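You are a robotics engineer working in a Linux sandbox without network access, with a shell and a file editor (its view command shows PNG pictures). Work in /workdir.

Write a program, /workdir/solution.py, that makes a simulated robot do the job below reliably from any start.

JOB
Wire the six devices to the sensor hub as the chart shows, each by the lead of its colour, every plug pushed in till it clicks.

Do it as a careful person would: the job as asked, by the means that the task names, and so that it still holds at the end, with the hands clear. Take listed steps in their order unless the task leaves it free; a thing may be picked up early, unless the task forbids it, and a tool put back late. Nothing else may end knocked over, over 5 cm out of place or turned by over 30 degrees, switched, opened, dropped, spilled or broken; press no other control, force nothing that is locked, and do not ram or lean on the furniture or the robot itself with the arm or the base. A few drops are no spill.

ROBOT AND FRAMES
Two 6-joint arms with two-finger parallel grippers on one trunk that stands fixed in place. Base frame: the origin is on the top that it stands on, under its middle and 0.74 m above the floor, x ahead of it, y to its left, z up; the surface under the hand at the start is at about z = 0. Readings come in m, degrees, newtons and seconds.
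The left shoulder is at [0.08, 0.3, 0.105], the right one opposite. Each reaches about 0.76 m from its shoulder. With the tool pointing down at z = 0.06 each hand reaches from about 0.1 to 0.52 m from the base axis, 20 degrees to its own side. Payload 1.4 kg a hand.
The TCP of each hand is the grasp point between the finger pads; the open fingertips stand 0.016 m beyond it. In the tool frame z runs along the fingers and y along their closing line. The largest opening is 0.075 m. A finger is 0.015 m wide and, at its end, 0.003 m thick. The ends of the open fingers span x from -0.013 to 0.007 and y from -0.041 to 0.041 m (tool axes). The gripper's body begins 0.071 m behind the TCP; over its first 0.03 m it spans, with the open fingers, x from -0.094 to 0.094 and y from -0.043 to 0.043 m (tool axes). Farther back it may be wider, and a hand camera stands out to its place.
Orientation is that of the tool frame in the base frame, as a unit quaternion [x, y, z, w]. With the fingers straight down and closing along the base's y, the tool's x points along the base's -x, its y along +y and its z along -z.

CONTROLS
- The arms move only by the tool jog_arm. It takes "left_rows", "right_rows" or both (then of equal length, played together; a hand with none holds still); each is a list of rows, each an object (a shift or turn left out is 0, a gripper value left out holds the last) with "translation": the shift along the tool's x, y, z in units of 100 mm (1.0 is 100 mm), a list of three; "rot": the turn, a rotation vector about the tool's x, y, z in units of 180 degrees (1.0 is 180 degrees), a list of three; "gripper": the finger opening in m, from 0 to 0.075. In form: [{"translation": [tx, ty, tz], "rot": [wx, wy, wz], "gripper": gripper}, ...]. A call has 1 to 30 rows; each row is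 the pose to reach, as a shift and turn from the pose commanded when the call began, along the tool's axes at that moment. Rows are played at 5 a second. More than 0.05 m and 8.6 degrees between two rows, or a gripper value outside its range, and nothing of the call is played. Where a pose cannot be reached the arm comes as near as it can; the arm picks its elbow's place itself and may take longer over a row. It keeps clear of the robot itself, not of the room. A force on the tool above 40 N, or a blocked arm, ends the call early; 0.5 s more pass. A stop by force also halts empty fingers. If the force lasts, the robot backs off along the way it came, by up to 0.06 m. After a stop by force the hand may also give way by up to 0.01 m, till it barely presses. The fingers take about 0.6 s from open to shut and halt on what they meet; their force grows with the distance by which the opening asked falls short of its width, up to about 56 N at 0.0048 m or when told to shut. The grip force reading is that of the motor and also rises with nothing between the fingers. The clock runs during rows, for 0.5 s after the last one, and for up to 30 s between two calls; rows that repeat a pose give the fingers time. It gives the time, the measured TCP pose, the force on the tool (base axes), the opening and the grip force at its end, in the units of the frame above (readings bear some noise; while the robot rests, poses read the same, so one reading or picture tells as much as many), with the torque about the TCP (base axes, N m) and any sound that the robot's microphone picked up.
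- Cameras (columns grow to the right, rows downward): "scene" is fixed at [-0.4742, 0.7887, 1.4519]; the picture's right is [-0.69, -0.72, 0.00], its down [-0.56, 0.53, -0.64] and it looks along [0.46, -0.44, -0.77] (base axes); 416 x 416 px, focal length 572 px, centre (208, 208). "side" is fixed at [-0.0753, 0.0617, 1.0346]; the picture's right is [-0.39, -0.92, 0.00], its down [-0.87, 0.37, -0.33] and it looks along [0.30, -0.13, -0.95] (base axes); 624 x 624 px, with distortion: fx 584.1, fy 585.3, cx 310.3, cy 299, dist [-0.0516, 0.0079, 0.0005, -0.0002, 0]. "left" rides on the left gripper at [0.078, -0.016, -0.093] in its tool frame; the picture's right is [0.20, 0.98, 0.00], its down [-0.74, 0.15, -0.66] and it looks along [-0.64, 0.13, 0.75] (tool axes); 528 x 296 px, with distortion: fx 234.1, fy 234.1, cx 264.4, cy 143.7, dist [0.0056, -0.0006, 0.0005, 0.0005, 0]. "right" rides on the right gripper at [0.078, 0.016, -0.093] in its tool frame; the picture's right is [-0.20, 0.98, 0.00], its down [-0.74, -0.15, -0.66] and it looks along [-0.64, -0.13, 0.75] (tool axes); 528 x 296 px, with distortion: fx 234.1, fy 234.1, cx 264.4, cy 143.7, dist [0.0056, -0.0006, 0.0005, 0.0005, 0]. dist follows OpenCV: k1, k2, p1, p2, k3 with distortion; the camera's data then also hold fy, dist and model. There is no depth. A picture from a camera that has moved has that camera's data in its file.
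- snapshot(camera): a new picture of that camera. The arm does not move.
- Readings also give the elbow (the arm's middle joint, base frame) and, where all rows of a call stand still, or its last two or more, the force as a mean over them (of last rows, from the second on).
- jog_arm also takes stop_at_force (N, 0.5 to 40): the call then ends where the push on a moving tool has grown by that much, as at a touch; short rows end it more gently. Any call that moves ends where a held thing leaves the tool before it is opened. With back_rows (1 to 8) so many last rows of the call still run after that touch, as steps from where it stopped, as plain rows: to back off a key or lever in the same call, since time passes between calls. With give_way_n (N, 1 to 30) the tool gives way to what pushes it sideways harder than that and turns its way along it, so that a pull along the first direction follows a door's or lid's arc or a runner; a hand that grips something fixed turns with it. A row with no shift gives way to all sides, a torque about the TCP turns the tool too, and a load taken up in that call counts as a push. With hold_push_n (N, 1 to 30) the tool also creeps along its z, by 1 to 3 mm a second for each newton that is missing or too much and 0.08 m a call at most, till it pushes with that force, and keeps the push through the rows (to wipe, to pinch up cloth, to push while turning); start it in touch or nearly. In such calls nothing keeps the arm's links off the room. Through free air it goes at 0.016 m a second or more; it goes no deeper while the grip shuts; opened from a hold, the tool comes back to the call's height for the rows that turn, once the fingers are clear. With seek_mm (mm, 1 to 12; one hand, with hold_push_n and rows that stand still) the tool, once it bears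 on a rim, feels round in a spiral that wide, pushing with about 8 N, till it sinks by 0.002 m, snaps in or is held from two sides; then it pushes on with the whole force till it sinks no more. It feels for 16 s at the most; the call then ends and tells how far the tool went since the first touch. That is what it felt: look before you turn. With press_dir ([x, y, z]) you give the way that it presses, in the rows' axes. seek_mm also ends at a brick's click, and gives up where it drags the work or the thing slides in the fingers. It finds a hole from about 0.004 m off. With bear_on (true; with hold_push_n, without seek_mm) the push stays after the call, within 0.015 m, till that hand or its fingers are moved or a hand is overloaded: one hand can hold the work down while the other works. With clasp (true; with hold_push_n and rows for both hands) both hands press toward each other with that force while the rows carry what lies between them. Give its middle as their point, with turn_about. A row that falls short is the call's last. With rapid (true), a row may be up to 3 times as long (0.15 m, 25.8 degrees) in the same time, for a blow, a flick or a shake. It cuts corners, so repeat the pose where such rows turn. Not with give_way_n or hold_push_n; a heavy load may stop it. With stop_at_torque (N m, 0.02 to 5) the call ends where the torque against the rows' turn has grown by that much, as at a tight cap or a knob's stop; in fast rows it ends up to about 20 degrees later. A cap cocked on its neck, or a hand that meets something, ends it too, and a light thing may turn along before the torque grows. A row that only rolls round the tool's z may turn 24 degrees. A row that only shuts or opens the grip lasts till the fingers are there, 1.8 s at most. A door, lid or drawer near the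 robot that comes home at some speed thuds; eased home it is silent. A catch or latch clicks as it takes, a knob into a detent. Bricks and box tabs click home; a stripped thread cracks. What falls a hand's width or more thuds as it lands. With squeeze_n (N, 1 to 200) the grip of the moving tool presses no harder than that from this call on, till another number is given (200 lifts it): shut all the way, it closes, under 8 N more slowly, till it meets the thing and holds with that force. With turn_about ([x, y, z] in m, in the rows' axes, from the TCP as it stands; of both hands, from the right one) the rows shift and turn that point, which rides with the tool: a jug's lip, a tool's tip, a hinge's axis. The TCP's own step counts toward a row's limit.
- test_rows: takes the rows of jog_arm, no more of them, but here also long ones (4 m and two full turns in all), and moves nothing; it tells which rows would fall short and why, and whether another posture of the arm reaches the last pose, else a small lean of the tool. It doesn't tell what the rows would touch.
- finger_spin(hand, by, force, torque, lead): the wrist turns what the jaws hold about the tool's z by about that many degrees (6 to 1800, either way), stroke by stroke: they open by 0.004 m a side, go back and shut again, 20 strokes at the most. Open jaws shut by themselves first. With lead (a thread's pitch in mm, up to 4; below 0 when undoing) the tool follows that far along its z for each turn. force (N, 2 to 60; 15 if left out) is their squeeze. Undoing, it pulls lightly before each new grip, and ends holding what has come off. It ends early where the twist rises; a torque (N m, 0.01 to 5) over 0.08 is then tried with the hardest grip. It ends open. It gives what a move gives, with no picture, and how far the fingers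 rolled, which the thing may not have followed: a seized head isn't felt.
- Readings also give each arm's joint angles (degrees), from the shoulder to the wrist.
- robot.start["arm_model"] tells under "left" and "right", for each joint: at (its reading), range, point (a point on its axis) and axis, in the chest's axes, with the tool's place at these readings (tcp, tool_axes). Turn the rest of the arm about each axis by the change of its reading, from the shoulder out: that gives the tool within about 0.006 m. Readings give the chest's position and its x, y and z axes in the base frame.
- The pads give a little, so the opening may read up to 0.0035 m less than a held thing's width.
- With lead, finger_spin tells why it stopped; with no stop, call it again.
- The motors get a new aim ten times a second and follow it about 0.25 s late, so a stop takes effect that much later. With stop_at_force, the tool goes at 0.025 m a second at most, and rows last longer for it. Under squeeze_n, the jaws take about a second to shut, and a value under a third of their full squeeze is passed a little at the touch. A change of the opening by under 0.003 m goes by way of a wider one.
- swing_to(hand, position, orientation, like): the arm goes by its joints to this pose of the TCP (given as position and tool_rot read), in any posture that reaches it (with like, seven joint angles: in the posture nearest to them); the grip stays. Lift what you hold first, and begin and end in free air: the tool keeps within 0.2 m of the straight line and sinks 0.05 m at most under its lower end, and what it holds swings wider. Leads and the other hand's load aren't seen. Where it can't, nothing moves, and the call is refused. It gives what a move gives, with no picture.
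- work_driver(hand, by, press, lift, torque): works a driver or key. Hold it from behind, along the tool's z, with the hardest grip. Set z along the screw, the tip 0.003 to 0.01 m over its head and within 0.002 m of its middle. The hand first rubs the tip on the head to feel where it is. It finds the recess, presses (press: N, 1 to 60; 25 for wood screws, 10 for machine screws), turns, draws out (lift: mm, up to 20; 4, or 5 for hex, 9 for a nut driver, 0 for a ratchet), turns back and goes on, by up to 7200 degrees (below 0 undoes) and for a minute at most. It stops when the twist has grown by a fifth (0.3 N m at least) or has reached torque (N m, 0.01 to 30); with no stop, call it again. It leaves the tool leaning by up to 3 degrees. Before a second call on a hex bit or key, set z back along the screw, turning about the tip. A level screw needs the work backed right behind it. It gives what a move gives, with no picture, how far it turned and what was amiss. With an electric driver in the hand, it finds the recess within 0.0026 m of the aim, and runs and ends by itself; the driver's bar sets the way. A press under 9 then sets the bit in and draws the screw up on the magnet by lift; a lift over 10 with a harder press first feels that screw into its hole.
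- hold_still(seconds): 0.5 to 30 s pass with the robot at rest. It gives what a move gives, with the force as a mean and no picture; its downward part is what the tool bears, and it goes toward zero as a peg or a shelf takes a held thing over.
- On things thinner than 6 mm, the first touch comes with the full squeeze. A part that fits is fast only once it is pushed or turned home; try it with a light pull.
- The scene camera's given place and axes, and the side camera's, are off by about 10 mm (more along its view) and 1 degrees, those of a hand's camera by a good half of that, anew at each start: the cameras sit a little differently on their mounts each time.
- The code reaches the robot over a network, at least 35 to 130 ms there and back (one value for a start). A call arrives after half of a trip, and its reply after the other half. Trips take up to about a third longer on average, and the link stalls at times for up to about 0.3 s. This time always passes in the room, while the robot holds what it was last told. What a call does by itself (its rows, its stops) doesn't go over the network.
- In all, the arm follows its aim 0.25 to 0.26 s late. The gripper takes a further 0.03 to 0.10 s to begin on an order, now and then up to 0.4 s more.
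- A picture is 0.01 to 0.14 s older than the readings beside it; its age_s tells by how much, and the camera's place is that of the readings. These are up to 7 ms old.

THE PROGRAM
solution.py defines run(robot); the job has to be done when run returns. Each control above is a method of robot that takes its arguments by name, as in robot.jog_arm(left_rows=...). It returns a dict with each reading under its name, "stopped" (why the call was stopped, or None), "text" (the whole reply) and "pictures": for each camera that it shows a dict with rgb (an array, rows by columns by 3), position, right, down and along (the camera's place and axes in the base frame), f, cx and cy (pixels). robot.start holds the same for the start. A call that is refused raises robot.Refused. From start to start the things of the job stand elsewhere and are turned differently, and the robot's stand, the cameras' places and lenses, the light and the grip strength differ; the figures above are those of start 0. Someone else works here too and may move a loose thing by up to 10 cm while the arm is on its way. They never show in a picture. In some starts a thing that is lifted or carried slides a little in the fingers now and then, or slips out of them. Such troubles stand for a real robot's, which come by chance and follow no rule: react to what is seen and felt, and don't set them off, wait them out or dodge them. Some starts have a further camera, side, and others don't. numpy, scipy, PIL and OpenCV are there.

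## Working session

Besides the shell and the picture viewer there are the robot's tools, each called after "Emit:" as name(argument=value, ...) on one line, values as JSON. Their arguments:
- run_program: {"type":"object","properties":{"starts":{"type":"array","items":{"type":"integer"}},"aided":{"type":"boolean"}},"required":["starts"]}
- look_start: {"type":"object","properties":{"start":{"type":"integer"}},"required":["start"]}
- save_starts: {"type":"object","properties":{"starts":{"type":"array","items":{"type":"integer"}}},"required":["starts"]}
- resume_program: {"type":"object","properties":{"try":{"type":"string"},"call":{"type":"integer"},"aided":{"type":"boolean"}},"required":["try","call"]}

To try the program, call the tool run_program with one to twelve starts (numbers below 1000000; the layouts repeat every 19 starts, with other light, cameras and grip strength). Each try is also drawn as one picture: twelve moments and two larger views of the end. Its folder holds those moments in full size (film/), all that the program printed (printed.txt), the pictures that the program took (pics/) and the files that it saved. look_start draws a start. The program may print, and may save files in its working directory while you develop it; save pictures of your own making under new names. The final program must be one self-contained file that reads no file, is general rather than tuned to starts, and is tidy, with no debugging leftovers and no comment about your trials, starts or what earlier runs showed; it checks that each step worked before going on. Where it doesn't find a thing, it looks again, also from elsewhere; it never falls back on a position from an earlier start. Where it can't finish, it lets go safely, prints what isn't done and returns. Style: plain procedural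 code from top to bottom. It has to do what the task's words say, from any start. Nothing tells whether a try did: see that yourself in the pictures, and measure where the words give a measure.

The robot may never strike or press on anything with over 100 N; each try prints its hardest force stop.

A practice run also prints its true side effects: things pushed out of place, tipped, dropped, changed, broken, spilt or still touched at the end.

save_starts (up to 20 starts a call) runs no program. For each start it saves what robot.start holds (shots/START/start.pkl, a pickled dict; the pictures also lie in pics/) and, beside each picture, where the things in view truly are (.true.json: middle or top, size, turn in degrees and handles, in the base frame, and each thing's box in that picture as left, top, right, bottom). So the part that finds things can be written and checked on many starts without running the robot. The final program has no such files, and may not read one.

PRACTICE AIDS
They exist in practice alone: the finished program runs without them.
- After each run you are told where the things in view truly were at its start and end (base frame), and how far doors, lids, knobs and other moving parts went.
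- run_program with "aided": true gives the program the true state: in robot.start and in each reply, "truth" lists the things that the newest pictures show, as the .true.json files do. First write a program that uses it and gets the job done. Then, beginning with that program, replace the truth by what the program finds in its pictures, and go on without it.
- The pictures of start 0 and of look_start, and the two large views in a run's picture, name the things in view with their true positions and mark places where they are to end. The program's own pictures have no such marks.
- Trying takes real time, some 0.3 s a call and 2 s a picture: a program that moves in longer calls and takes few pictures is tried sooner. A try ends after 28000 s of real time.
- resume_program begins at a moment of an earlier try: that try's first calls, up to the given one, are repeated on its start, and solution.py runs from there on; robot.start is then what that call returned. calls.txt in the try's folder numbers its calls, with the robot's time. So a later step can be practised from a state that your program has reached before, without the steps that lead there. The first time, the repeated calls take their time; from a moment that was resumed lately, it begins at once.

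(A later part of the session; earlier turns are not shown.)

```bash
cd /workdir; sed -n 420,730p src/p6_job.py
```

```text
            break
    face = pin_depth()
    for force, least in PUSHES:
        if not going or 'snap' in job['heard'] or pin_depth() < face + least:
            break
        going = (lean_on(job, arm, at(pin_depth() + 2 * MM), pin, frame[:3, 0] * force)
                 and (force < 15 or keeps_pushing(job, arm)))
        dbg('push', force=force, tip=placed(hand_pose(arm), pin) - frame[:3, 3], heard=job['heard'], last=False)
    lean_on(job, arm, pose(-3 * MM * frame[:3, 0]) @ hand_pose(arm), pin, np.zeros(3))
    dbg('pushed', heard=job['heard'])
    if 'snap' in job['heard']:
        if 'pop' not in job['heard'].split('snap')[-1]:
            return None
        job['pops'] -= 1
    move(job, arm, [at(face - 20 * MM)], pace=0.008, rest=0, touching=True)
    return np.clip(face - 2 * MM, -6 * MM, 12 * MM)


def let_go(job, arm):
    set_fingers(job, arm, SLIM)
    move(job, arm, [hand_pose(arm) @ pose([0, 0, -0.04])], pace=0.012, rest=0)


def plug_in(job, arm, colour, socket, held):
    """Seat the plug in the hand in a socket and let go of it. False with the plug still held, or lost."""
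    face, shifts, side = 0, [], np.sign(hand_pose(arm)[1, 3] - socket_points(job['rail'])[socket, 1])
    for k, step in enumerate(AIMS):
        if k in (0, 1, 4):
            held, seen = take_aim(job, arm, colour, socket, held, side)
            shifts, side = shifts + seen, -side
        shift = np.mean(shifts, 0) if shifts else np.zeros(2)
        if not holding(arm):
            break
        face = push_home(job, arm, socket, held, shift + step, face)
        if face is None:
            let_go(job, arm)
            return True
    return False


def deliver(job, arm, colour, socket, held, direct):
    """Put the plug in the hand into its socket if it can go there directly, or else lay it down. True if it clicked."""
    plug = hand_pose(arm) @ held
    if direct:
        twin, lane = sum(job['wiring'][colour]) - socket, socket_points(job['rail'])[socket, 1]
        if twin in job['filled'] and any(passes(plug, lane, other) for other in sum(job['loose'].values(), [])):
            carry_over(job, arm, twin, lane)
        if plug_in(job, arm, colour, socket, held):
            job['filled'][socket], job['tried'][colour], job['laid'][colour] = colour, [], []
            dbg('filled', colour=colour, socket=socket)
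            return True
    job['loose'][colour].append(put_down(job, arm, colour, held, socket) if arm['gap'] > 0.001 else plug)
    return False


def connect(job, colour, place, socket, aside):
    """Put the loose plug that lies nearest to place into a socket, or only lay it aside.

    Gives how much of a setback the attempt was.
    """
    planned = far_socket(job, colour)
    view, plugs = search(job, colour, place[:2, 3])
    if far_socket(job, colour) not in (None, planned, socket):
        return 0
    for plug in sorted(plugs, key=lambda plug: np.linalg.norm((plug - place)[:3, 3])):
        choice = choose_grip(job, colour, plug, socket)
        if choice is not None:
            break
    else:
        dbg('note', s='NO GRIP' if plugs else 'NOT FOUND')
        return RETHINK / 2
    arm, grip, foremost, direct = choice
    dbg('choice', colour=colour, socket=socket, plug=plug)
    dbg('note', s='%s%s%s' % (arm['name'][0], '' if direct else grip, ' ASIDE' if aside else ''))
    job['overview'] = view
    picked = pick_up(job, arm, colour, plug, grip, foremost)
    if picked is None:
        return 1
    job['loose'][colour] = sorted(job['loose'][colour], key=lambda other: np.linalg.norm((other - plug)[:3, 3]))[1:]
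    direct = direct and picked[1] and not aside
    return 0 if deliver(job, arm, colour, socket, picked[0], direct) or not direct else RETHINK / 3


# ---------------------------------------------------------------- plugs that are seated

def seize(job, arm, socket):
    """Grip the plug in a socket. False, with the hand drawn back, if it got no hold."""
    goal = plugging_pose(job, socket, usual_hold(), best_roll(job, arm, socket, usual_hold())[0], PIN_DEPTH)
    take_turn(job, arm)
    arm['opening'], job['heard'] = SLIM, ''
    if not travel(job, arm, goal @ pose([0, 0, -0.04])):
        return False
    if settle(job, arm, goal, pace=0.008) and set_fingers(job, arm, 0) and holding(arm):
        return True
    let_go(job, arm)
    return False


def work_plug(job, arm, socket, forces, sound):
    """Push the seized plug in, or pull it out, harder and harder till it makes the sound. True if it did."""
    pin, axis = placed(usual_hold(), [PIN_END, 0, 0]), socket_frame(job, socket)[:3, 0]
    start = hand_pose(arm)
    for force in forces:
        if not (lean_on(job, arm, start, pin, axis * force) and keeps_pushing(job, arm)) or sound in job['heard']:
            break
    dbg('note', s='work%d:%d%s' % (socket, force, sound in job['heard']))
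    lean_on(job, arm, hand_pose(arm), pin, np.zeros(3))
    return sound in job['heard']


def handiest(job, sockets):
    """The arm that gets at these sockets best, the first above all."""
    def cost(arm):
        costs = [min(best_roll(job, arm, socket, usual_hold())[1], 2) for socket in sockets]
        return costs[0] > 1.1, sum(costs)

    return min(job['arms'].values(), key=cost)


def change_ends(job, colour):
    """Move a lead's seated plug to its other socket, which draws the loose end from where it is stuck."""
    socket, other = sorted(job['wiring'][colour], key=lambda socket: socket not in job['filled'])
    arm = handiest(job, (socket, other))
    dbg('choice', colour=colour, socket=other, plug=socket_frame(job, socket))
    dbg('note', s='SWAP')
    if socket not in job['filled'] or other in job['filled'] or not seize(job, arm, socket):
        return
    if not work_plug(job, arm, socket, (-15, -19, -23, -27), 'pop'):
        let_go(job, arm)
        return
    del job['filled'][socket]
    job['pops'] -= 1
    move(job, arm, [pose([-0.025, 0, 0]) @ hand_pose(arm)], pace=0.01, rest=0)
    deliver(job, arm, colour, other, usual_hold(), best_roll(job, arm, other, usual_hold())[1] < 1.1)


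# ---------------------------------------------------------------- the order of work

def passes(plug, lane, other):
    """Whether a plug that is taken to y = lane draws its cable across another."""
    return min(plug[1, 3], lane) < other[1, 3] < max(plug[1, 3], lane)


def far_socket(job, colour):
    """The socket to fill first if another lead has dragged this one off, or None.

    The two may be hooked together, and the long way to that socket pulls this one free.
    """
    if len(job['loose'][colour]) == 2 and colour in job['bends']:
        for socket in job['wiring'][colour]:
            point = socket_points(job['rail'])[socket]
            now = max(np.linalg.norm(bend_of(plug) - point) for plug in job['loose'][colour])
            if now > max(np.linalg.norm(job['bends'][colour] - point) + 0.11, 0.45):
                return socket
    return None


def moves_of(job, colour):
    """A lead's remaining moves as (plug, socket), the shortest first. The other end then creeps outward."""
    plugs, lanes = job['loose'][colour], socket_points(job['rail'])[:, 1]
    sockets = [socket for socket in job['wiring'][colour] if socket not in job['filled']]
    if len(plugs) < 2:
        return list(zip(plugs, sockets))
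    far = far_socket(job, colour)
    k, socket = min(itertools.product((0, 1), sockets if far is None else [far]),
                    key=lambda pair: abs(plugs[pair[0]][1, 3] - lanes[pair[1]]))
    outward = np.sign((plugs[1 - k] - plugs[k])[1, 3])
    twin = pose([0.015, 0.03 * outward, 0]) @ plugs[1 - k] @ level([0, 0, 0], 25 * DEG * outward)
    return [(plugs[k], socket), (twin, sum(sockets) - socket)]


def cable_course(job, colour, moves):
    """Points (x, y) along a lead while these moves of it are still to be made."""
    share = np.linspace(0, 1, 40)[:, None]
    seats = [socket_points(job['rail'])[socket, :2] - [0.02, 0]
             for socket in job['wiring'][colour] if socket not in [move[1] for move in moves]]
    if not moves:
        span = seats[1] - seats[0]
        depth = 0.03 + 0.43 * np.sqrt(max(0.38 ** 2 - span @ span, 0))
        return seats[0] + span * (1 - np.cos(share * np.pi)) / 2 - np.sin(share * np.pi) ** 0.6 * [depth, 0]
    strands = [placed(plug, share * [-0.2, 0, 0])[:, :2] for plug, _ in moves]
    strands += [seat + share * [-0.22, 0] + share ** 2 * [0, 0.8 * (strands[0][-1, 1] - seat[1])] for seat in seats]
    return np.vstack(strands)


def covers(course, plug):
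    """Near 1 if a cable's course runs over a plug, near 0 if it stays well away."""
    body = placed(plug, [[-0.02, 0, 0], [0, 0, 0], [0.015, 0, 0]])[:, :2]
    return np.exp(-(np.linalg.norm(course[:, None] - body, axis=2).min() / 0.03) ** 2)


def hindrance(job, colour, move, first, other, rest):
    """How much another lead, with the moves rest still to be made, hinders a move of this one."""
    lanes, (plug, socket) = socket_points(job['rail'])[:, 1], move
    low, high = np.sort(lanes[list(job['wiring'][other])])
    cost = covers(cable_course(job, other, rest), plug) * (0.7 if rest else 1 + (high - low > 0.25))
    swept = 1.5 if first and abs(plug[1, 3] - lanes[socket]) > 0.15 else 0.2
    cost += sum(swept * passes(plug, lanes[socket], loose) + 0.01 * (lanes[goal] > lanes[socket]) for loose, goal in rest)
    # Leads that end far apart cannot both be plugged in once they are hooked together.
    if abs(lanes[list(job['wiring'][colour])].mean() - (low + high) / 2) > 0.22:
        touching = np.linalg.norm(job['bends'].get(colour, 9) - job['bends'].get(other, 0)) < 0.12
        cost += 2 * (first and touching and len(rest) == 1) + 2 * (not rest and low < plug[1, 3] < high)
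    return cost


def best_order(job):
    """All remaining moves as (colour, plug, socket), in the order in which the leads hinder each other least."""
    leads = [(colour, moves_of(job, colour)) for colour in COLOURS]
    costs = {(i, k, j, done): hindrance(job, colour, move, k < len(moves) - 1, other, others[done:])
             for i, (colour, moves) in enumerate(leads) for k, move in enumerate(moves)
             for j, (other, others) in enumerate(leads) if j != i for done in range(len(others) + 1)}
    best = {}
    for state in itertools.product(*(range(len(moves), -1, -1) for _, moves in leads)):
        options = []
        for i, (colour, moves) in enumerate(leads):
            if state[i] < len(moves):
                cost, order = best[(*state[:i], state[i] + 1, *state[i + 1:])]
                cost += sum(costs[i, state[i], j, done] for j, done in enumerate(state) if j != i)
                options.append((cost, [(colour, *moves[state[i]])] + order))
        best[state] = min(options, key=lambda option: option[0], default=(0, []))
    dbg('plan', cost=best[state][0], order=[move[0][0] + str(move[2]) for move in best[state][1]])
    return best[state][1]


# ---------------------------------------------------------------- the job

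def strike_off(job, socket):
    dbg('note', s='EMPTY%d' % socket)
    job['loose'][job['filled'].pop(socket)].append(socket_frame(job, socket) @ pose([-0.06, 0, 0]))
    job['pops'] -= 1


def inspect(job):
    """Look along the rail for sockets that are empty again. If that doesn't explain each pop heard, try the plugs."""
    for arm in job['arms'].values():
        take_turn(job, arm)
        arm['opening'] = WIDE
        for aside in (0.06, 0.2, 0.33):
            place = [job['rail'][0] - 0.11, job['rail'][1] + arm['side'] * aside, 0.11]
            if travel(job, arm, pose(place, attitude(tilt=25)), pace=0.04):
                for socket in set(empty_sockets(job, look(job, arm))) & set(job['filled']):
                    strike_off(job, socket)
    for socket in sorted(job['filled']):
        if job['pops'] > 0:
            arm = handiest(job, [socket])
            if seize(job, arm, socket):
                job['pops'] -= work_plug(job, arm, socket, (16, 19), 'snap')
                let_go(job, arm)
            elif socket in empty_sockets(job, look(job, arm)):
                strike_off(job, socket)
    job['pops'] = 0


def next_move(job, setbacks):
    """What to do now, as (colour, plug, socket, aside). A plug that lies below the next socket is laid aside first."""
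    order = best_order(job)
    colour, plug, socket = min(order, key=lambda move: setbacks[move[0]] // (RETHINK + 4))
    for other, plugs in job['loose'].items():
        for blocker in plugs:
            if other != colour and below(job, socket, blocker) > 0.3 and job['cleared'].count((other, socket)) < 2:
                job['cleared'].append((other, socket))
                moves = [move for move in order if move[0] == other]
                return other, blocker, min(moves, key=lambda move: abs((move[1] - blocker)[1, 3]))[2], True
    return colour, plug, socket, False


def wire_up(job):
    setbacks = dict.fromkeys(COLOURS, 0)
    for _ in range(PATIENCE):
        dbg('checkpoint')
        colour, plug, socket, aside = next_move(job, setbacks)
        before, setback = setbacks[colour], connect(job, colour, plug, socket, aside)
        setbacks[colour] = 0 if socket in job['filled'] else before + setback
        if setbacks[colour] // RETHINK > before // RETHINK and not job['pops']:
            change_ends(job, colour)
        if job['pops'] or not any(job['loose'].values()):
            inspect(job)
        if not any(job['loose'].values()):
            return
    for colour, plugs in job['loose'].items():
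        if plugs:
            print(f'Not done: the {colour} lead is not plugged in at both ends.')


def run(robot):
    job = {'robot': robot, 'arms': {name: make_arm(robot.start, name) for name in ('left', 'right')},
           'rail': np.r_[0.45, 0, SOCKET_HEIGHT, np.zeros(2 + len(SOCKET_PLACES))],
           'loose': {colour: [pose([0.33, 0, 0]), pose([0.33, 0, 0])] for colour in COLOURS},
           'tried': {colour: [] for colour in COLOURS}, 'laid': {colour: [] for colour in COLOURS},
           'views': [], 'overview': None, 'sightings': [], 'bends': {}, 'filled': {}, 'cleared': [],
           'heard': '', 'pops': 0, 'working': None}
    dbg('job', job=job)
    for arm in job['arms'].values():
        move(job, arm, [pose([0.28, arm['side'] * 0.34, 0.18], attitude(tilt=8))], pace=0.04, rest=0)
    if not all(survey(job, arm) or survey(job, arm) for arm in reversed(job['arms'].values())):
        print('Not done: the sockets were not found, so nothing is wired.')
        return
    job['wiring'] = read_chart(job)
    dbg('note', s='' if job['wiring'] == {'yellow': (3, 1), 'grey': (4, 0), 'blue': (5, 9), 'orange': (6, 2), 'purple': (7, 11), 'green': (8, 10)} else 'CHART WRONG')
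    if job['wiring'] is None:
        print('Not done: the chart could not be read, so nothing is wired.')
    else:
        wire_up(job)
    for arm in job['arms'].values():
        park(job, arm)
```

```bash
cd /workdir; cat src/p3_see.py src/p4_plugs.py
```

```text
# ---------------------------------------------------------------- pictures

def picture_pose(picture):
    axes = np.array([picture['right'], picture['down'], picture['along']]).T
    return pose(picture['position'], Rotation.from_matrix(axes).as_matrix())


def make_lens(picture):
    height, width = picture['rgb'].shape[:2]
    matrix = np.array([[picture['f'], 0, picture['cx']],
                       [0, picture.get('fy', picture['f']), picture['cy']], [0, 0, 1]], float)
    distortion = np.array(picture.get('dist', np.zeros(5)), float)
    pixels = np.mgrid[:height, :width][::-1].reshape(2, -1).T.astype(float)
    flat = cv2.undistortPoints(pixels[:, None], matrix, distortion)[:, 0]
    rays = np.c_[flat, np.ones(len(flat))]
    rays /= np.linalg.norm(rays, axis=1, keepdims=True)
    return {'matrix': matrix, 'distortion': distortion, 'rays': rays.reshape(height, width, 3)}


def to_pixels(lens, local):
    """Pixels of points given in the camera's axes."""
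    depth = np.maximum(local[..., 2], MM)
    x, y = local[..., 0] / depth, local[..., 1] / depth
    k1, k2, p1, p2, k3 = lens['distortion']
    r2 = np.minimum(x * x + y * y, 4)
    gain = 1 + r2 * (k1 + r2 * (k2 + r2 * k3))
    bent = np.stack([x * gain + 2 * p1 * x * y + p2 * (r2 + 2 * x * x),
                     y * gain + p1 * (r2 + 2 * y * y) + 2 * p2 * x * y], -1)
    return bent * np.diag(lens['matrix'])[:2] + lens['matrix'][:2, 2]


def project(lens, eye, points):
    return to_pixels(lens, (points - eye[:3, 3]) @ eye[:3, :3])


def sample(image, pixels):
    pixels = np.clip(pixels, -1000, 2000).astype(np.float32)
    return cv2.remap(image, pixels, None, cv2.INTER_CUBIC)


def eye_of(view):
    """Where the camera stood for a view, by the present knowledge of its arm."""
    return nudged(view['tool'], view['twists'] @ view['arm']['errors']) @ view['arm']['mount']


def hand_mask(arm, gap):
    """The pixels that the hand's own fingers and body cover."""
    mask = np.zeros(arm['lens']['rays'].shape[:2], np.uint8)
    solids = [GRIPPER_BODY, GRIPPER_BODY + [0, 0, 11 * MM]]
    for side in (1, -1):
        corners = finger_corners(gap, side)
        solids += [corners[i:i + 2].reshape(-1, 3) for i in range(len(corners) - 1)]
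    for solid in solids:
        pixels = np.clip(project(arm['lens'], arm['mount'], solid), -2000, 2000)
        cv2.fillConvexPoly(mask, cv2.convexHull(np.rint(pixels).astype(np.int32)), 1)
    return ndimage.binary_dilation(mask)


def look(job, arm):
    reply = job['robot'].snapshot(camera=arm['name'])
    listen(job, reply)
    picture = reply['pictures'][arm['name']]
    tool = picture_pose(picture) @ arm['unmount']
    view = {'arm': arm, 'rgb': picture['rgb'], 'tool': tool, 'gap': arm['gap'], 'hand': hand_mask(arm, arm['gap']),
            'twists': error_twists(tool, chain(arm, arm['now'])[1])}
    dbg('look', view=view, now=arm['now'], errors=arm['errors'], mount=arm['mount'], rail=job['rail'])
    return view


def find_fingertips(arm, views):
    """Correct the camera's place on the hand by the tips of the open fingers.

    The fingers are what stays dark in all views.
    """
    lights = [view['rgb'].mean(2, dtype=np.float32) for view in views]
    bright = np.max([np.minimum(light / np.percentile(light, 80), 1) for light in lights], 0)
    tips = (FINGERTIP + [0, views[0]['gap'] / 2, 0]) * [[1, 1, 1], [1, -1, 1]]
    steps, found = np.arange(-18, 18, 0.25), []
    for tip in tips:
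        end, root = project(arm['lens'], arm['mount'], np.array([tip, tip - [0, 0, 10 * MM]]))
        ahead = (end - root) / np.linalg.norm(end - root)
        grid = end + steps[:, None, None] * ahead * 1.5 + steps[None, :, None] * [ahead[1], -ahead[0]]
        patch = sample(bright.astype(np.float32), grid)
        labels = ndimage.label(patch < np.mean(np.percentile(patch, [3, 90])))[0]
        finger = grid[labels == np.bincount(labels[0], minlength=2)[1:].argmax() + 1]
        if len(finger) == 0:
            return False
        found.append(finger[finger @ ahead > (finger @ ahead).max() - 3].mean(0))
    fit = least_squares(lambda shift: (project(arm['lens'], pose(shift) @ arm['mount'], tips) - found).ravel(),
                        np.zeros(3), x_scale=MM)
    dbg('tips', arm=arm['name'], shift=fit.x, miss=fit.fun)
    if np.abs(fit.fun).max() > 2.5 or np.linalg.norm(fit.x) > 0.025:
        return False
    arm['mount'] = pose(fit.x) @ arm['mount']
    return True


# ---------------------------------------------------------------- sockets

def socket_points(rail):
    """The sockets of a rail given by x, y, z, yaw, stretch and each socket's own shift."""
    along = SOCKET_PLACES * (1 + rail[4]) + rail[5:]
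    return rail[:3] + np.outer(along, [-np.sin(rail[3]), np.cos(rail[3]), 0])


def socket_frame(job, socket):
    return level(socket_points(job['rail'])[socket], job['rail'][3])


def ring_likeness(image, step):
    """Normalised correlation with a socket's white ring and dark hole."""
    size = round(10.5 * MM / step)
    radius = np.hypot(*np.mgrid[-size:size + 1, -size:size + 1]) * step / MM
    ring = np.clip((radius - 3.2) / 1.2 + 0.5, 0, 1) * np.clip((8.4 - radius) / 1.2 + 0.5, 0, 1)
    disc = (radius < 9.6).astype(np.float32)
    ring = (ring - ring[disc > 0].mean()) * disc
    total = cv2.filter2D(image, -1, disc)
    spread = np.maximum(cv2.filter2D(image * image, -1, disc) - total * total / disc.sum(), 0)
    return cv2.filter2D(image, -1, ring / np.linalg.norm(ring)) / np.sqrt(spread + 25 * disc.sum())


def find_rings(view, face):
    """Empty sockets in a view, as points on the upright plane x = face and as pixels."""
    arm, eye, step = view['arm'], eye_of(view), 0.75 * MM
    y, z = np.meshgrid(eye[1, 3] - np.arange(-0.4, 0.4, step), np.arange(0.11, -0.04, -step))
    plane = np.dstack([np.full_like(y, face), y, z])
    pixels = project(arm['lens'], eye, plane)
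    image = sample(view['rgb'].mean(2, dtype=np.float32), pixels)
    free = sample(1 - view['hand'].astype(np.float32), pixels) > 0.5
    free = ndimage.minimum_filter(free, 21, mode='constant')
    free &= face - eye[0, 3] > 0.5 * np.linalg.norm(plane - eye[:3, 3], axis=2)
    score = np.max([ring_likeness(image, step * scale) for scale in (0.85, 0.93, 1, 1.08, 1.17)], 0)
    points = []
    for i, j in zip(*np.nonzero(free & (score > 0.77) & (score == ndimage.maximum_filter(score, 21)))):
        down, right = ((a - c) / (2 * (a - 2 * b + c) - 1e-9)
                       for a, b, c in (score[i - 1:i + 2, j], score[i, j - 1:j + 2]))
        points.append(plane[i, j] - np.array([0, right, down]) * step)
    points = np.reshape(points, (-1, 3))
    return points, project(arm['lens'], eye, points)


def recognise_rail(view):
    """Find the rail by the spacing of its rings alone: (pixels, sockets, middle), or None."""
    origin, best, best_score = eye_of(view)[:3, 3], None, 5.5
    for face in origin[0] + np.array([0.17, 0.21, 0.26, 0.32]):
        points, pixels = find_rings(view, face)
        rays = points - origin
        for yaw in np.arange(-8, 8.1, 1) * DEG if len(points) > 5 else ():
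            normal, along = turned([0, 0, yaw]).T[:2]
            for distance in (face - origin[0]) * np.arange(0.8, 1.25, 0.01):
                hits = rays * (distance / (rays @ normal))[:, None]
                offsets = (hits @ along)[:, None] - SOCKET_PLACES
                misses = np.abs(offsets[None] - offsets.reshape(-1, 1, 1))
                scores = np.exp(-(misses.min(1) / (4 * MM)) ** 2).sum(1)
                k = scores.argmax()
                if scores[k] > best_score:
                    sockets = np.nonzero(misses[k].min(0) < 5 * MM)[0]
                    middle = origin + normal * distance + along * offsets.ravel()[k]
                    best, best_score = (pixels[misses[k].argmin(0)[sockets]], sockets, middle), scores[k]
    return best


def calibrate(job):
    """Fit the rail's place and both arms' errors to all sockets sighted so far."""
    arms, sightings, rail = list(job['arms'].values()), job['sightings'], job['rail']
    spread = np.r_[1, 1, 0.3 * MM, 3 * DEG, 0.005, np.full(len(SOCKET_PLACES), 1 * MM)]
    usual = np.r_[rail[:2], SOCKET_HEIGHT, np.zeros(len(rail) - 3)]
    groups = []
    for k, arm in enumerate(arms):
        own = [sighting for sighting in sightings if sighting['arm'] is arm]
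        if own:
            groups.append((k, arm, {key: np.array([s[key] for s in own])
                                    for key in ('tool', 'twists', 'socket', 'pixel')}))

    def residuals(values):
        points = socket_points(usual + values[:len(rail)] * spread)
        errors, parts = values[len(rail):].reshape(2, -1), [values]
        for k, arm, seen in groups:
            twists = seen['twists'] @ errors[k]
            axes = Rotation.from_rotvec(twists[:, 3:]).as_matrix() @ seen['tool'][:, :3, :3]
            towards = points[seen['socket']] - seen['tool'][:, :3, 3] - twists[:, :3]
            pixels = project(arm['lens'], arm['mount'], np.einsum('ni,nij->nj', towards, axes))
            misses = (pixels - seen['pixel']) / 0.5
            parts.append((misses / (1 + (misses ** 2).sum(1, keepdims=True) / 4) ** 0.25).ravel())
            parts.append(twists[:, :3].ravel() / (2.5 * MM * len(twists) ** 0.5))
        return np.concatenate(parts)

    first = np.r_[(rail - usual) / spread, arms[0]['errors'], arms[1]['errors']]
    values = least_squares(residuals, first, method='lm', x_scale='jac', xtol=1e-4, ftol=1e-4).x
    job['rail'] = usual + values[:len(rail)] * spread
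    arms[0]['errors'], arms[1]['errors'] = values[len(rail):].reshape(2, -1)


def empty_sockets(job, view):
    """The pixel of each socket whose ring and hole a view shows."""
    points, pixels = find_rings(view, job['rail'][0])
    distances = np.linalg.norm(points[:, None] - socket_points(job['rail']), axis=2)
    return {socket: pixels[ring] for ring, socket in zip(*np.nonzero(distances < 0.014))}


def sight_sockets(job, view, afresh=False):
    """Add the empty sockets in a view to the calibration.

    Gives, for each, how far it is seen from its calibrated place.
    """
    if afresh:
        match = recognise_rail(view)
        if match is None:
            return {}
        pixels, sockets, middle = match
        if not job['sightings']:
            job['rail'][:2] = middle[:2]
        seen = dict(zip(sockets, pixels))
    else:
        seen = {socket: pixel for socket, pixel in empty_sockets(job, view).items() if socket not in job['filled']}
    for socket, pixel in seen.items():
        job['sightings'].append({'arm': view['arm'], 'tool': view['tool'], 'twists': view['twists'],
                                 'socket': socket, 'pixel': pixel})
    if seen:
        calibrate(job)
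    eye, offsets = eye_of(view), {}
    for socket, pixel in seen.items():
        point = socket_points(job['rail'])[socket]
        ray = eye[:3, :3] @ sample(view['arm']['lens']['rays'], pixel.reshape(1, 1, 2))[0, 0]
        offsets[socket] = eye[:3, 3] + ray * (point[0] - eye[0, 3]) / ray[0] - point
    dbg('sockets', offsets=offsets, rail=job['rail'])
    return offsets


# ---------------------------------------------------------------- plugs

def colour_maps(rgb, plain):
    """How much each pixel looks like each lead. plain marks what is mostly white ground."""
    image = cv2.GaussianBlur(rgb.astype(np.float32), (0, 0), 0.5) + 2
    light = image.mean(2)
    plain = plain & (np.ptp(image, axis=2) < 0.3 * image.max(2))
    white = np.percentile(light[plain], 70)
    lit = plain & (light > 0.6 * white)
    if (lit & (image.max(2) < 252)).sum() > 500:
        lit &= image.max(2) < 252
    image /= np.median((image / light[..., None])[lit], axis=0)
    hue, saturation, value = cv2.split(cv2.cvtColor(image / white, cv2.COLOR_RGB2HSV))
    maps = {}
    for colour, (own_hue, own_saturation) in HUES.items():
        off = np.abs((hue - own_hue + 180) % 360 - 180)
        maps[colour] = (np.clip((14 - off) / 4, 0, 1) * np.clip((value - 0.1) / 0.06, 0, 1)
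                        * np.clip((saturation / own_saturation - 0.1) / 0.8, 0, 1))
    vivid = ndimage.binary_dilation((saturation > 0.27) & (value > 0.12), iterations=2)
    soft = cv2.GaussianBlur(image, (0, 0), 0.7) + 6
    blueness = np.log(2 * soft[..., 2] / (soft[..., 0] + soft[..., 1]))
    ground = (plain & ~vivid & (value > 0.45) & (np.abs(blueness) < 0.05)).astype(np.float32)
    blueness -= cv2.GaussianBlur(blueness * ground, (0, 0), 18) / (cv2.GaussianBlur(ground, (0, 0), 18) + 0.01)
    blueness *= ~vivid * np.clip((value - 0.2) / 0.08, 0, 1)
    fullest = np.clip(ndimage.maximum_filter(cv2.GaussianBlur(blueness, (0, 0), 2), 13), 0.05, 0.12)
    maps['grey'] = np.clip((blueness / fullest - 0.2) / 0.6, 0, 1)
    return maps, vivid


def study(job, view):
    """Add to a view its rays, where they meet the table, and its colour maps."""
    eye = view['eye'] = eye_of(view)
    view['rays'] = view['arm']['lens']['rays'] @ eye[:3, :3].T
    view['range'] = (PLUG_RADIUS - eye[2, 3]) / np.minimum(view['rays'][..., 2], -0.001)
    view['ground'] = eye[:3, 3] + view['rays'] * view['range'][..., None]
    ahead, aside = np.moveaxis(view['ground'][..., :2] - job['rail'][:2], 2, 0)
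    view['table'] = ((ahead < np.where(np.abs(aside) < RAIL_SPANS[-1] + 0.02, -8 * MM, 0.1))
                     & (np.abs(view['ground'][..., 1]) < 0.7) & (view['range'] < 0.42) & ~view['hand'])
    view['maps'], view['vivid'] = colour_maps(view['rgb'], view['table'] if view['table'].mean() > 0.05
                                              else ~view['hand'])
    return view


def outline_distance(rays, origin, plug, parts):
    """How far each ray passes outside the outline of a plug's parts (below 0: inside)."""
    axis, offset = plug[:3, 0], origin - plug[:3, 3]
    across = offset - (offset @ axis) * axis
    lean, dot = rays @ axis, rays @ across
    sin2 = np.maximum(1 - lean * lean, 1e-6)
    sin, cos = np.sqrt(sin2), np.maximum(np.abs(lean), 1e-3)
    square = np.maximum(across @ across - dot * dot / sin2, 1e-12)
    low, high, radius = parts.T[..., None]
    beyond = np.abs(offset @ axis - dot / sin2 * lean - (low + high) / 2) - (high - low) / 2
    rise = np.maximum(beyond, 0) * sin / cos
    radial = np.sqrt(square + rise * rise)
    sideways = (radial - radius) * radial / np.sqrt(square + (rise / cos) ** 2)
    return np.maximum(sideways, beyond * sin - radius * cos).min(0)


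def plug_patch(view, colour, plug, margin):
    """The pixels within margin of a plug's outline: what they show, and which may hide it."""
    origin = view['eye'][:3, 3]
    towards = plug[:3, 3] - origin
    distance = np.linalg.norm(towards)
    near = view['rays'] @ towards > distance * np.cos(0.045 / distance)
    near[near] = outline_distance(view['rays'][near], origin, plug, np.vstack([PLUG_SLEEVE, PLUG_METAL])) < margin
    seen, others = view['maps'][colour][near], view['vivid'][near]
    if colour != 'grey':
        others = np.max([view['maps'][other][near] for other in COLOURS if other != colour], 0) > 0.4
    cable = outline_distance(view['rays'][near], origin, plug, CABLE_ROOM) < 0
    cable &= outline_distance(view['rays'][near], origin, plug, PLUG_SLEEVE[1:]) > 0
    ends = project(view['arm']['lens'], view['eye'], placed(plug, [[-0.022, 0, 0], [0.012, 0, 0]]))
    return {'rays': view['rays'][near], 'origin': origin, 'seen': seen, 'hidden': view['hand'][near] | others | cable,
            'pixel': (towards @ view['eye'][:3, 2]) / view['arm']['lens']['matrix'][0, 0],
            'framed': bool((ends > 0).all() and (ends < near.shape[::-1]).all())}


def plug_misses(patch, plug, bloat=0.0):
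    """The plug's coloured outline as it would look in a patch, and how the patch differs."""
    outside = outline_distance(patch['rays'], patch['origin'], plug, PLUG_SLEEVE)
    if (plug[:3, 3] - patch['origin']) @ plug[:3, 0] < 0:
        outside = np.maximum(outside, -outline_distance(patch['rays'], patch['origin'], plug, PLUG_METAL))
    drawn = 1 / (1 + np.exp(np.clip((outside / patch['pixel'] - bloat) / 0.55, -30, 30)))
    return drawn, (drawn - patch['seen']) * ~patch['hidden']


def fit_plug(views, colour, guess, spread):
    """Fit a plug's pose to views: (pose, share of its outline that disagrees).

    spread is how far it may be from guess: along, aside, up, yaw, and dip about one of its ends.
    """
    def posed(values):
        along, aside, up, yaw, dip = values[:5] * spread
        rise = PLUG_FOOT * (np.hypot(dip, DEG) - DEG)
        return guess @ level([along, aside, up + rise], yaw) @ pose(axes=turned([0, dip, 0]))

    def residuals(values):
        misses = np.concatenate([plug_misses(patch, posed(values), 0.4 * values[5])[1] for patch in patches])
        return np.r_[misses / (1 + (misses / 0.5) ** 2) ** 0.25, 1.5 * values]

    values = np.zeros(6)
    for margin in (7 * MM, 4 * MM):
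        patches = [plug_patch(view, colour, posed(values), margin) for view in views]
        values = least_squares(residuals, values, method='lm', x_scale='jac', max_nfev=15, xtol=1e-3, ftol=1e-3).x
    patch = plug_patch(views[-1], colour, posed(values), 4 * MM)
    drawn, misses = plug_misses(patch, posed(values), 0.4 * values[5])
    shown = drawn[~patch['hidden']].sum()
    if not patch['framed'] or shown < max(20, 0.45 * drawn.sum()):
        return posed(values), np.inf
    return posed(values), (misses ** 2).sum() / shown


def same_plug(one, other):
    along, aside, _ = np.abs((other[:3, 3] - one[:3, 3]) @ one[:3, :3])
    return along < 0.036 and aside < 0.011


def is_seated(job, view, colour, plug):
    """Whether what looks like a lying plug is something on the rail, seen from above."""
    origin = view['eye'][:3, 3]
    spot = origin + (plug[:3, 3] - origin) * (origin[2] - SOCKET_HEIGHT) / (origin[2] - plug[2, 3])
    seats = [socket_points(job['rail'])[socket] - [0.022, 0, 0] for socket, own in job['filled'].items() if own == colour]
    ahead, aside = (placed(plug, [[0, 0, 0], [-0.03, 0, 0]])[:, :2] - job['rail'][:2]).T
    return (((ahead > -4 * MM) & (np.abs(aside) < RAIL_SPANS[-1] - 0.03)).any()
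            or any(np.linalg.norm((spot - seat) * (0.6, 1, 1)) < 0.012 for seat in seats))


def find_plugs(job, view, colour):
    """The plugs of a colour that lie on the table in a view, best seen first, as (pose, miss)."""
    lens, shade = view['arm']['lens'], view['maps'][colour] * ~view['hand']
    depth = view['range'] * lens['rays'][..., 2]
    radius = ndimage.distance_transform_edt(cv2.GaussianBlur(shade, (0, 0), 1) > 0.5) * depth / lens['matrix'][0, 0]
    peaks = (radius > 3.6 * MM) & (radius < 16 * MM) & (radius == ndimage.maximum_filter(radius, 9)) & view['table']
    spots, found = [], []
    for spot in view['ground'][peaks][np.argsort(-radius[peaks])]:
        if len(spots) < 8 and all(np.linalg.norm(spot - other) > 0.009 for other in spots):
            spots.append(spot)
    for spot in spots:
        patch = plug_patch(view, colour, level(spot, 0), 0.035)
        stride = 1 + len(patch['seen']) // 1500
        patch.update({key: patch[key][::stride] for key in ('rays', 'seen', 'hidden')}, pixel=2 * patch['pixel'])
        guesses = [[level(spot, yaw) @ pose([ahead, 0, 0]) for ahead in (0, 3 * MM, 7 * MM)]
                   for yaw in np.arange(0, 360, 12) * DEG]
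        misses = np.array([[(plug_misses(patch, guess)[1] ** 2).sum() for guess in row] for row in guesses])
        best = misses.min(1)
        dips = [k for k in np.argsort(best) if best[k] <= min(best[k - 1], best[(k + 1) % len(best)])]
        found += [fit_plug([view], colour, guesses[k][misses[k].argmin()], LYING_SPREAD) for k in dips[:2]]
    plugs = []
    for plug, miss in sorted(found, key=lambda fit: fit[1] - 0.04 * fit[0][0, 0]):
        if miss < 0.33 and not is_seated(job, view, colour, plug) and not any(same_plug(p, plug) for p, _ in plugs):
            plugs.append((plug, miss))
    return plugs
```

```bash
cd /workdir; cat src/p5_chart.py; cat build.py ed.py lib.py; cat b2.py; ls
```

```text
# ---------------------------------------------------------------- the chart

def flattened(view, frame, left, right, top, bottom, step):
    """The pixels of a rectangle in a frame's y-z plane, and which of them the hand leaves free."""
    y, z = np.meshgrid(np.arange(left, right, -step), np.arange(top, bottom, -step))
    pixels = project(view['arm']['lens'], eye_of(view), placed(frame, np.dstack([0 * y, y, z])))
    return pixels, sample(1 - view['hand'].astype(np.float32), pixels) > 0.5


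def ink_of(image, stroke):
    """How much darker than the ground each pixel of print is, given the widest stroke in pixels."""
    light = cv2.GaussianBlur(image.mean(2, dtype=np.float32), (0, 0), stroke / 12) + 2
    return 1 - light / ndimage.grey_closing(light, stroke)


def label_words(job, socket):
    """The two words above a device's socket, each from the view that shows it whole and largest."""
    def worth(view):
        pixels, free = flattened(view, *line)
        return free.mean() ** 20 * cv2.contourArea(pixels[[0, 0, -1, -1], [0, -1, -1, 0]].astype(np.float32))

    words = []
    for top, bottom in LABEL_LINES:
        line = socket_frame(job, socket), LABEL_HALF, -LABEL_HALF, top, bottom, 0.5 * MM
        view = max(job['views'], key=worth)
        ink = ink_of(sample(view['rgb'], flattened(view, *line)[0]), 15)
        strength = np.sort(ink, axis=0)[-8:].mean(0)
        columns = np.nonzero(strength > 0.45 * np.percentile(strength, 90))[0]
        words.append(ink[:, columns.min():columns.max() + 1] if len(columns) > 20 else ink)
    return words


def word_likeness(ink, word):
    """How well a word, at any size, matches something in a strip of print."""
    sized = [cv2.resize(word, None, fx=scale, fy=scale, interpolation=cv2.INTER_AREA)
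             for scale in np.geomspace(0.45, 0.85, 22)]
    return max(cv2.matchTemplate(ink, one, cv2.TM_CCOEFF_NORMED).max() for one in sized)


def chart_evidence(job):
    """For each row of the chart, how well each device's name and each colour fit it."""
    chart = level(job['rail'][:3], job['rail'][3]) @ pose(CHART_FOOT, turned([0, CHART_LEAN, 0]))
    labels = [label_words(job, socket) for socket in DEVICES]
    names, lines = np.zeros((len(CHART_ROWS), len(DEVICES), 2)), np.zeros((len(CHART_ROWS), len(COLOURS)))
    for view in job['views']:
        maps = colour_maps(view['rgb'], ~view['hand'])[0]
        for row, z in enumerate(CHART_ROWS):
            pixels, free = flattened(view, chart, *CHART_NAMES, z + 0.018, z - 0.018, MM)
            if free.mean() > 0.4:
                ink = ink_of(sample(view['rgb'], pixels), 11)
                ink[~free] = np.indices(free.shape).sum(0)[~free] % 2 / 3
                names[row] = np.maximum(names[row], [[word_likeness(ink, word) for word in label] for label in labels])
            pixels, free = flattened(view, chart, *CHART_LINES, z + 0.012, z - 0.016, 2 * MM)
            for k, colour in enumerate(HUES):
                lines[row, k] += (sample(maps[colour].astype(np.float32), pixels) * free).max(0).sum()
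    return names.mean(2), lines / np.maximum(lines.sum(0), 10)


def pairing(scores):
    """The column that goes with each row, and by how much that beats the next best pairing."""
    rows, columns = linear_sum_assignment(-scores)
    totals = []
    for barred in zip(rows, columns):
        others = scores.copy()
        others[barred] = -1
        totals.append(others[linear_sum_assignment(-others)].sum())
    return columns, scores[rows, columns].sum() - max(totals)


def read_chart(job):
    """The port and the device's socket for each colour, or None. It looks on till the reading is clear."""
    further = [(arm, viewpoint) for viewpoint in CHART_VIEWS for arm in job['arms'].values()]
    while True:
        (devices, sure_names), (colours, sure_lines) = map(pairing, chart_evidence(job))
        dbg('note', s='chart %.2f %.2f' % (sure_names, sure_lines))
        if sure_lines > 0.4 and sure_names > (0.15 if further else 0.04):
            return {COLOURS[colour]: (port, DEVICES[device])
                    for port, colour, device in zip(HUB_PORTS, colours, devices)}
        if not further:
            return None
        look_from(job, *further.pop(0))


"""build.py final | LIMIT | LIMIT RUN TIME TAG [experiment.py]: join src/p*.py into solution.py"""
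import glob,sys,re,pickle,base64,zlib
a=sys.argv[1:]
src=''.join(open(f).read() for f in sorted(glob.glob('/workdir/src/p*.py')))
if a==['final']:
    src=''.join(l for l in src.splitlines(True) if not l.lstrip().startswith('dbg('))
else:
    src+=open('/workdir/dev_tail.py').read()+'\n_LIMIT = %s\n_RESUME = None\n'%(a[0] if a else 1500)
    if a[1:]:
        d=(glob.glob(f'/workdir/runs/{a[1]}') or glob.glob(f'/workdir/runs/{a[1]}*'))[0]
        tag,t,c,blob=[k for k in pickle.load(open(d+'/check.pkl','rb')) if k[1]<=float(a[2]) and k[0]==a[3]][-1]
        src+='_RESUME = (%d, %r, %r)\n'%(c,base64.b64encode(zlib.compress(blob)),t)
        if a[4:]: src+=open(a[4]).read()
        print('resume try',d.split('/')[-1],'call',c,'time',t)
compile(src,'solution.py','exec'); open('/workdir/solution.py','w').write(src); print(len(src.splitlines()),'lines')
def sub(f,a,b):
    f='/workdir/src/'+f if '/' not in f and f[0]=='p' else f
    s=open(f).read(); assert s.count(a)==1,(f,a,s.count(a)); open(f,'w').write(s.replace(a,b))
def cut(f,name,new):
    f='/workdir/src/'+f
    s=open(f).read(); i=s.index('def %s('%name); j=s.find('\n\n\n',i)
    open(f,'w').write(s[:i]+new.strip('\n')+(s[j:] if j>0 else '\n') if new else s[:i]+s[j+3:])
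H,A,S,P,C,J='p1_head.py','p2_arm.py','p3_see.py','p4_plugs.py','p5_chart.py','p6_job.py'
import os; os.environ['OMP_NUM_THREADS']='1'; os.environ['OPENBLAS_NUM_THREADS']='1'
import glob,pickle,time,sys
DBG=[]
def dbg(tag,**k): DBG.append((tag,k))
exec(''.join(open(f).read() for f in sorted(glob.glob('/workdir/src/p*.py'))))
from util import save,grid,up,load
np.set_printoptions(precision=2,suppress=True,linewidth=190)
"""b2.py RUN: br.py, with clean attempts folded"""
import subprocess,sys,re,glob
runs=[r.split('/')[-1] for a in sys.argv[1:] for r in sorted(glob.glob('runs/%s*'%a))]
out=subprocess.run(['python3','br.py']+runs,capture_output=True,text=True); print(out.stderr[-500:],end='')
line=''; 
for l in out.stdout.splitlines():
    if l.endswith(' OK') and len(re.findall(r' L\d',l))==1 and '[' not in l and '<' not in l and 'GAVE' not in l and 'nopath' not in l:
        line+=' %s%s%s%s'%(l.split()[2][0],re.search(r'>s(\d+)',l).group(1),'' if re.search(r'>0 ',l) else 'e','^' if 'arch' in l else ''); continue
    if re.fullmatch(r'\d+ v\d+ \w+ ',l): line+=' ?'; continue
    if line: print('  ok:'+line); line=''
    print(l)
if line: print('  ok:'+line)
a1.py
a2.py
a3.py
a4.py
a5.py
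a6.py
al.py
al2.py
al3.py
al4.py
am.py
b2.py
ba1.pkl
ba1.py
ba13.pkl
ba2.pkl
ba2.py
ba3.py
ba6.pkl
ba8.pkl
ba_common.py
br.py
build.py
c1.py
c2.py
c3.py
c4.py
c5.py
cal1.pkl
cal13.pkl
cal2.pkl
cal6.pkl
cal8.pkl
det1.pkl
det13.pkl
det2.pkl
det6.pkl
det8.pkl
dev_tail.py
devlib.py
devlib2.py
ed.py
f1.py
f2.py
g1.py
g2.py
g3.py
kin.py
lib.py
lint.py
mv.py
o1.txt
o2.txt
old_p6_v1.txt
pics
runs
shots
show.py
solution.py
src
src_v015
src_v022
src_v026
src_v028
start0
t1.py
t10.py
t11.py
t12.py
t2.py
t3.py
t4.py
t5.py
t6.py
t7.pkl
t7.py
t8.py
t9.py
util.py
v
vis.py
vis2.py
x1.py
x2.py
x3.py
```

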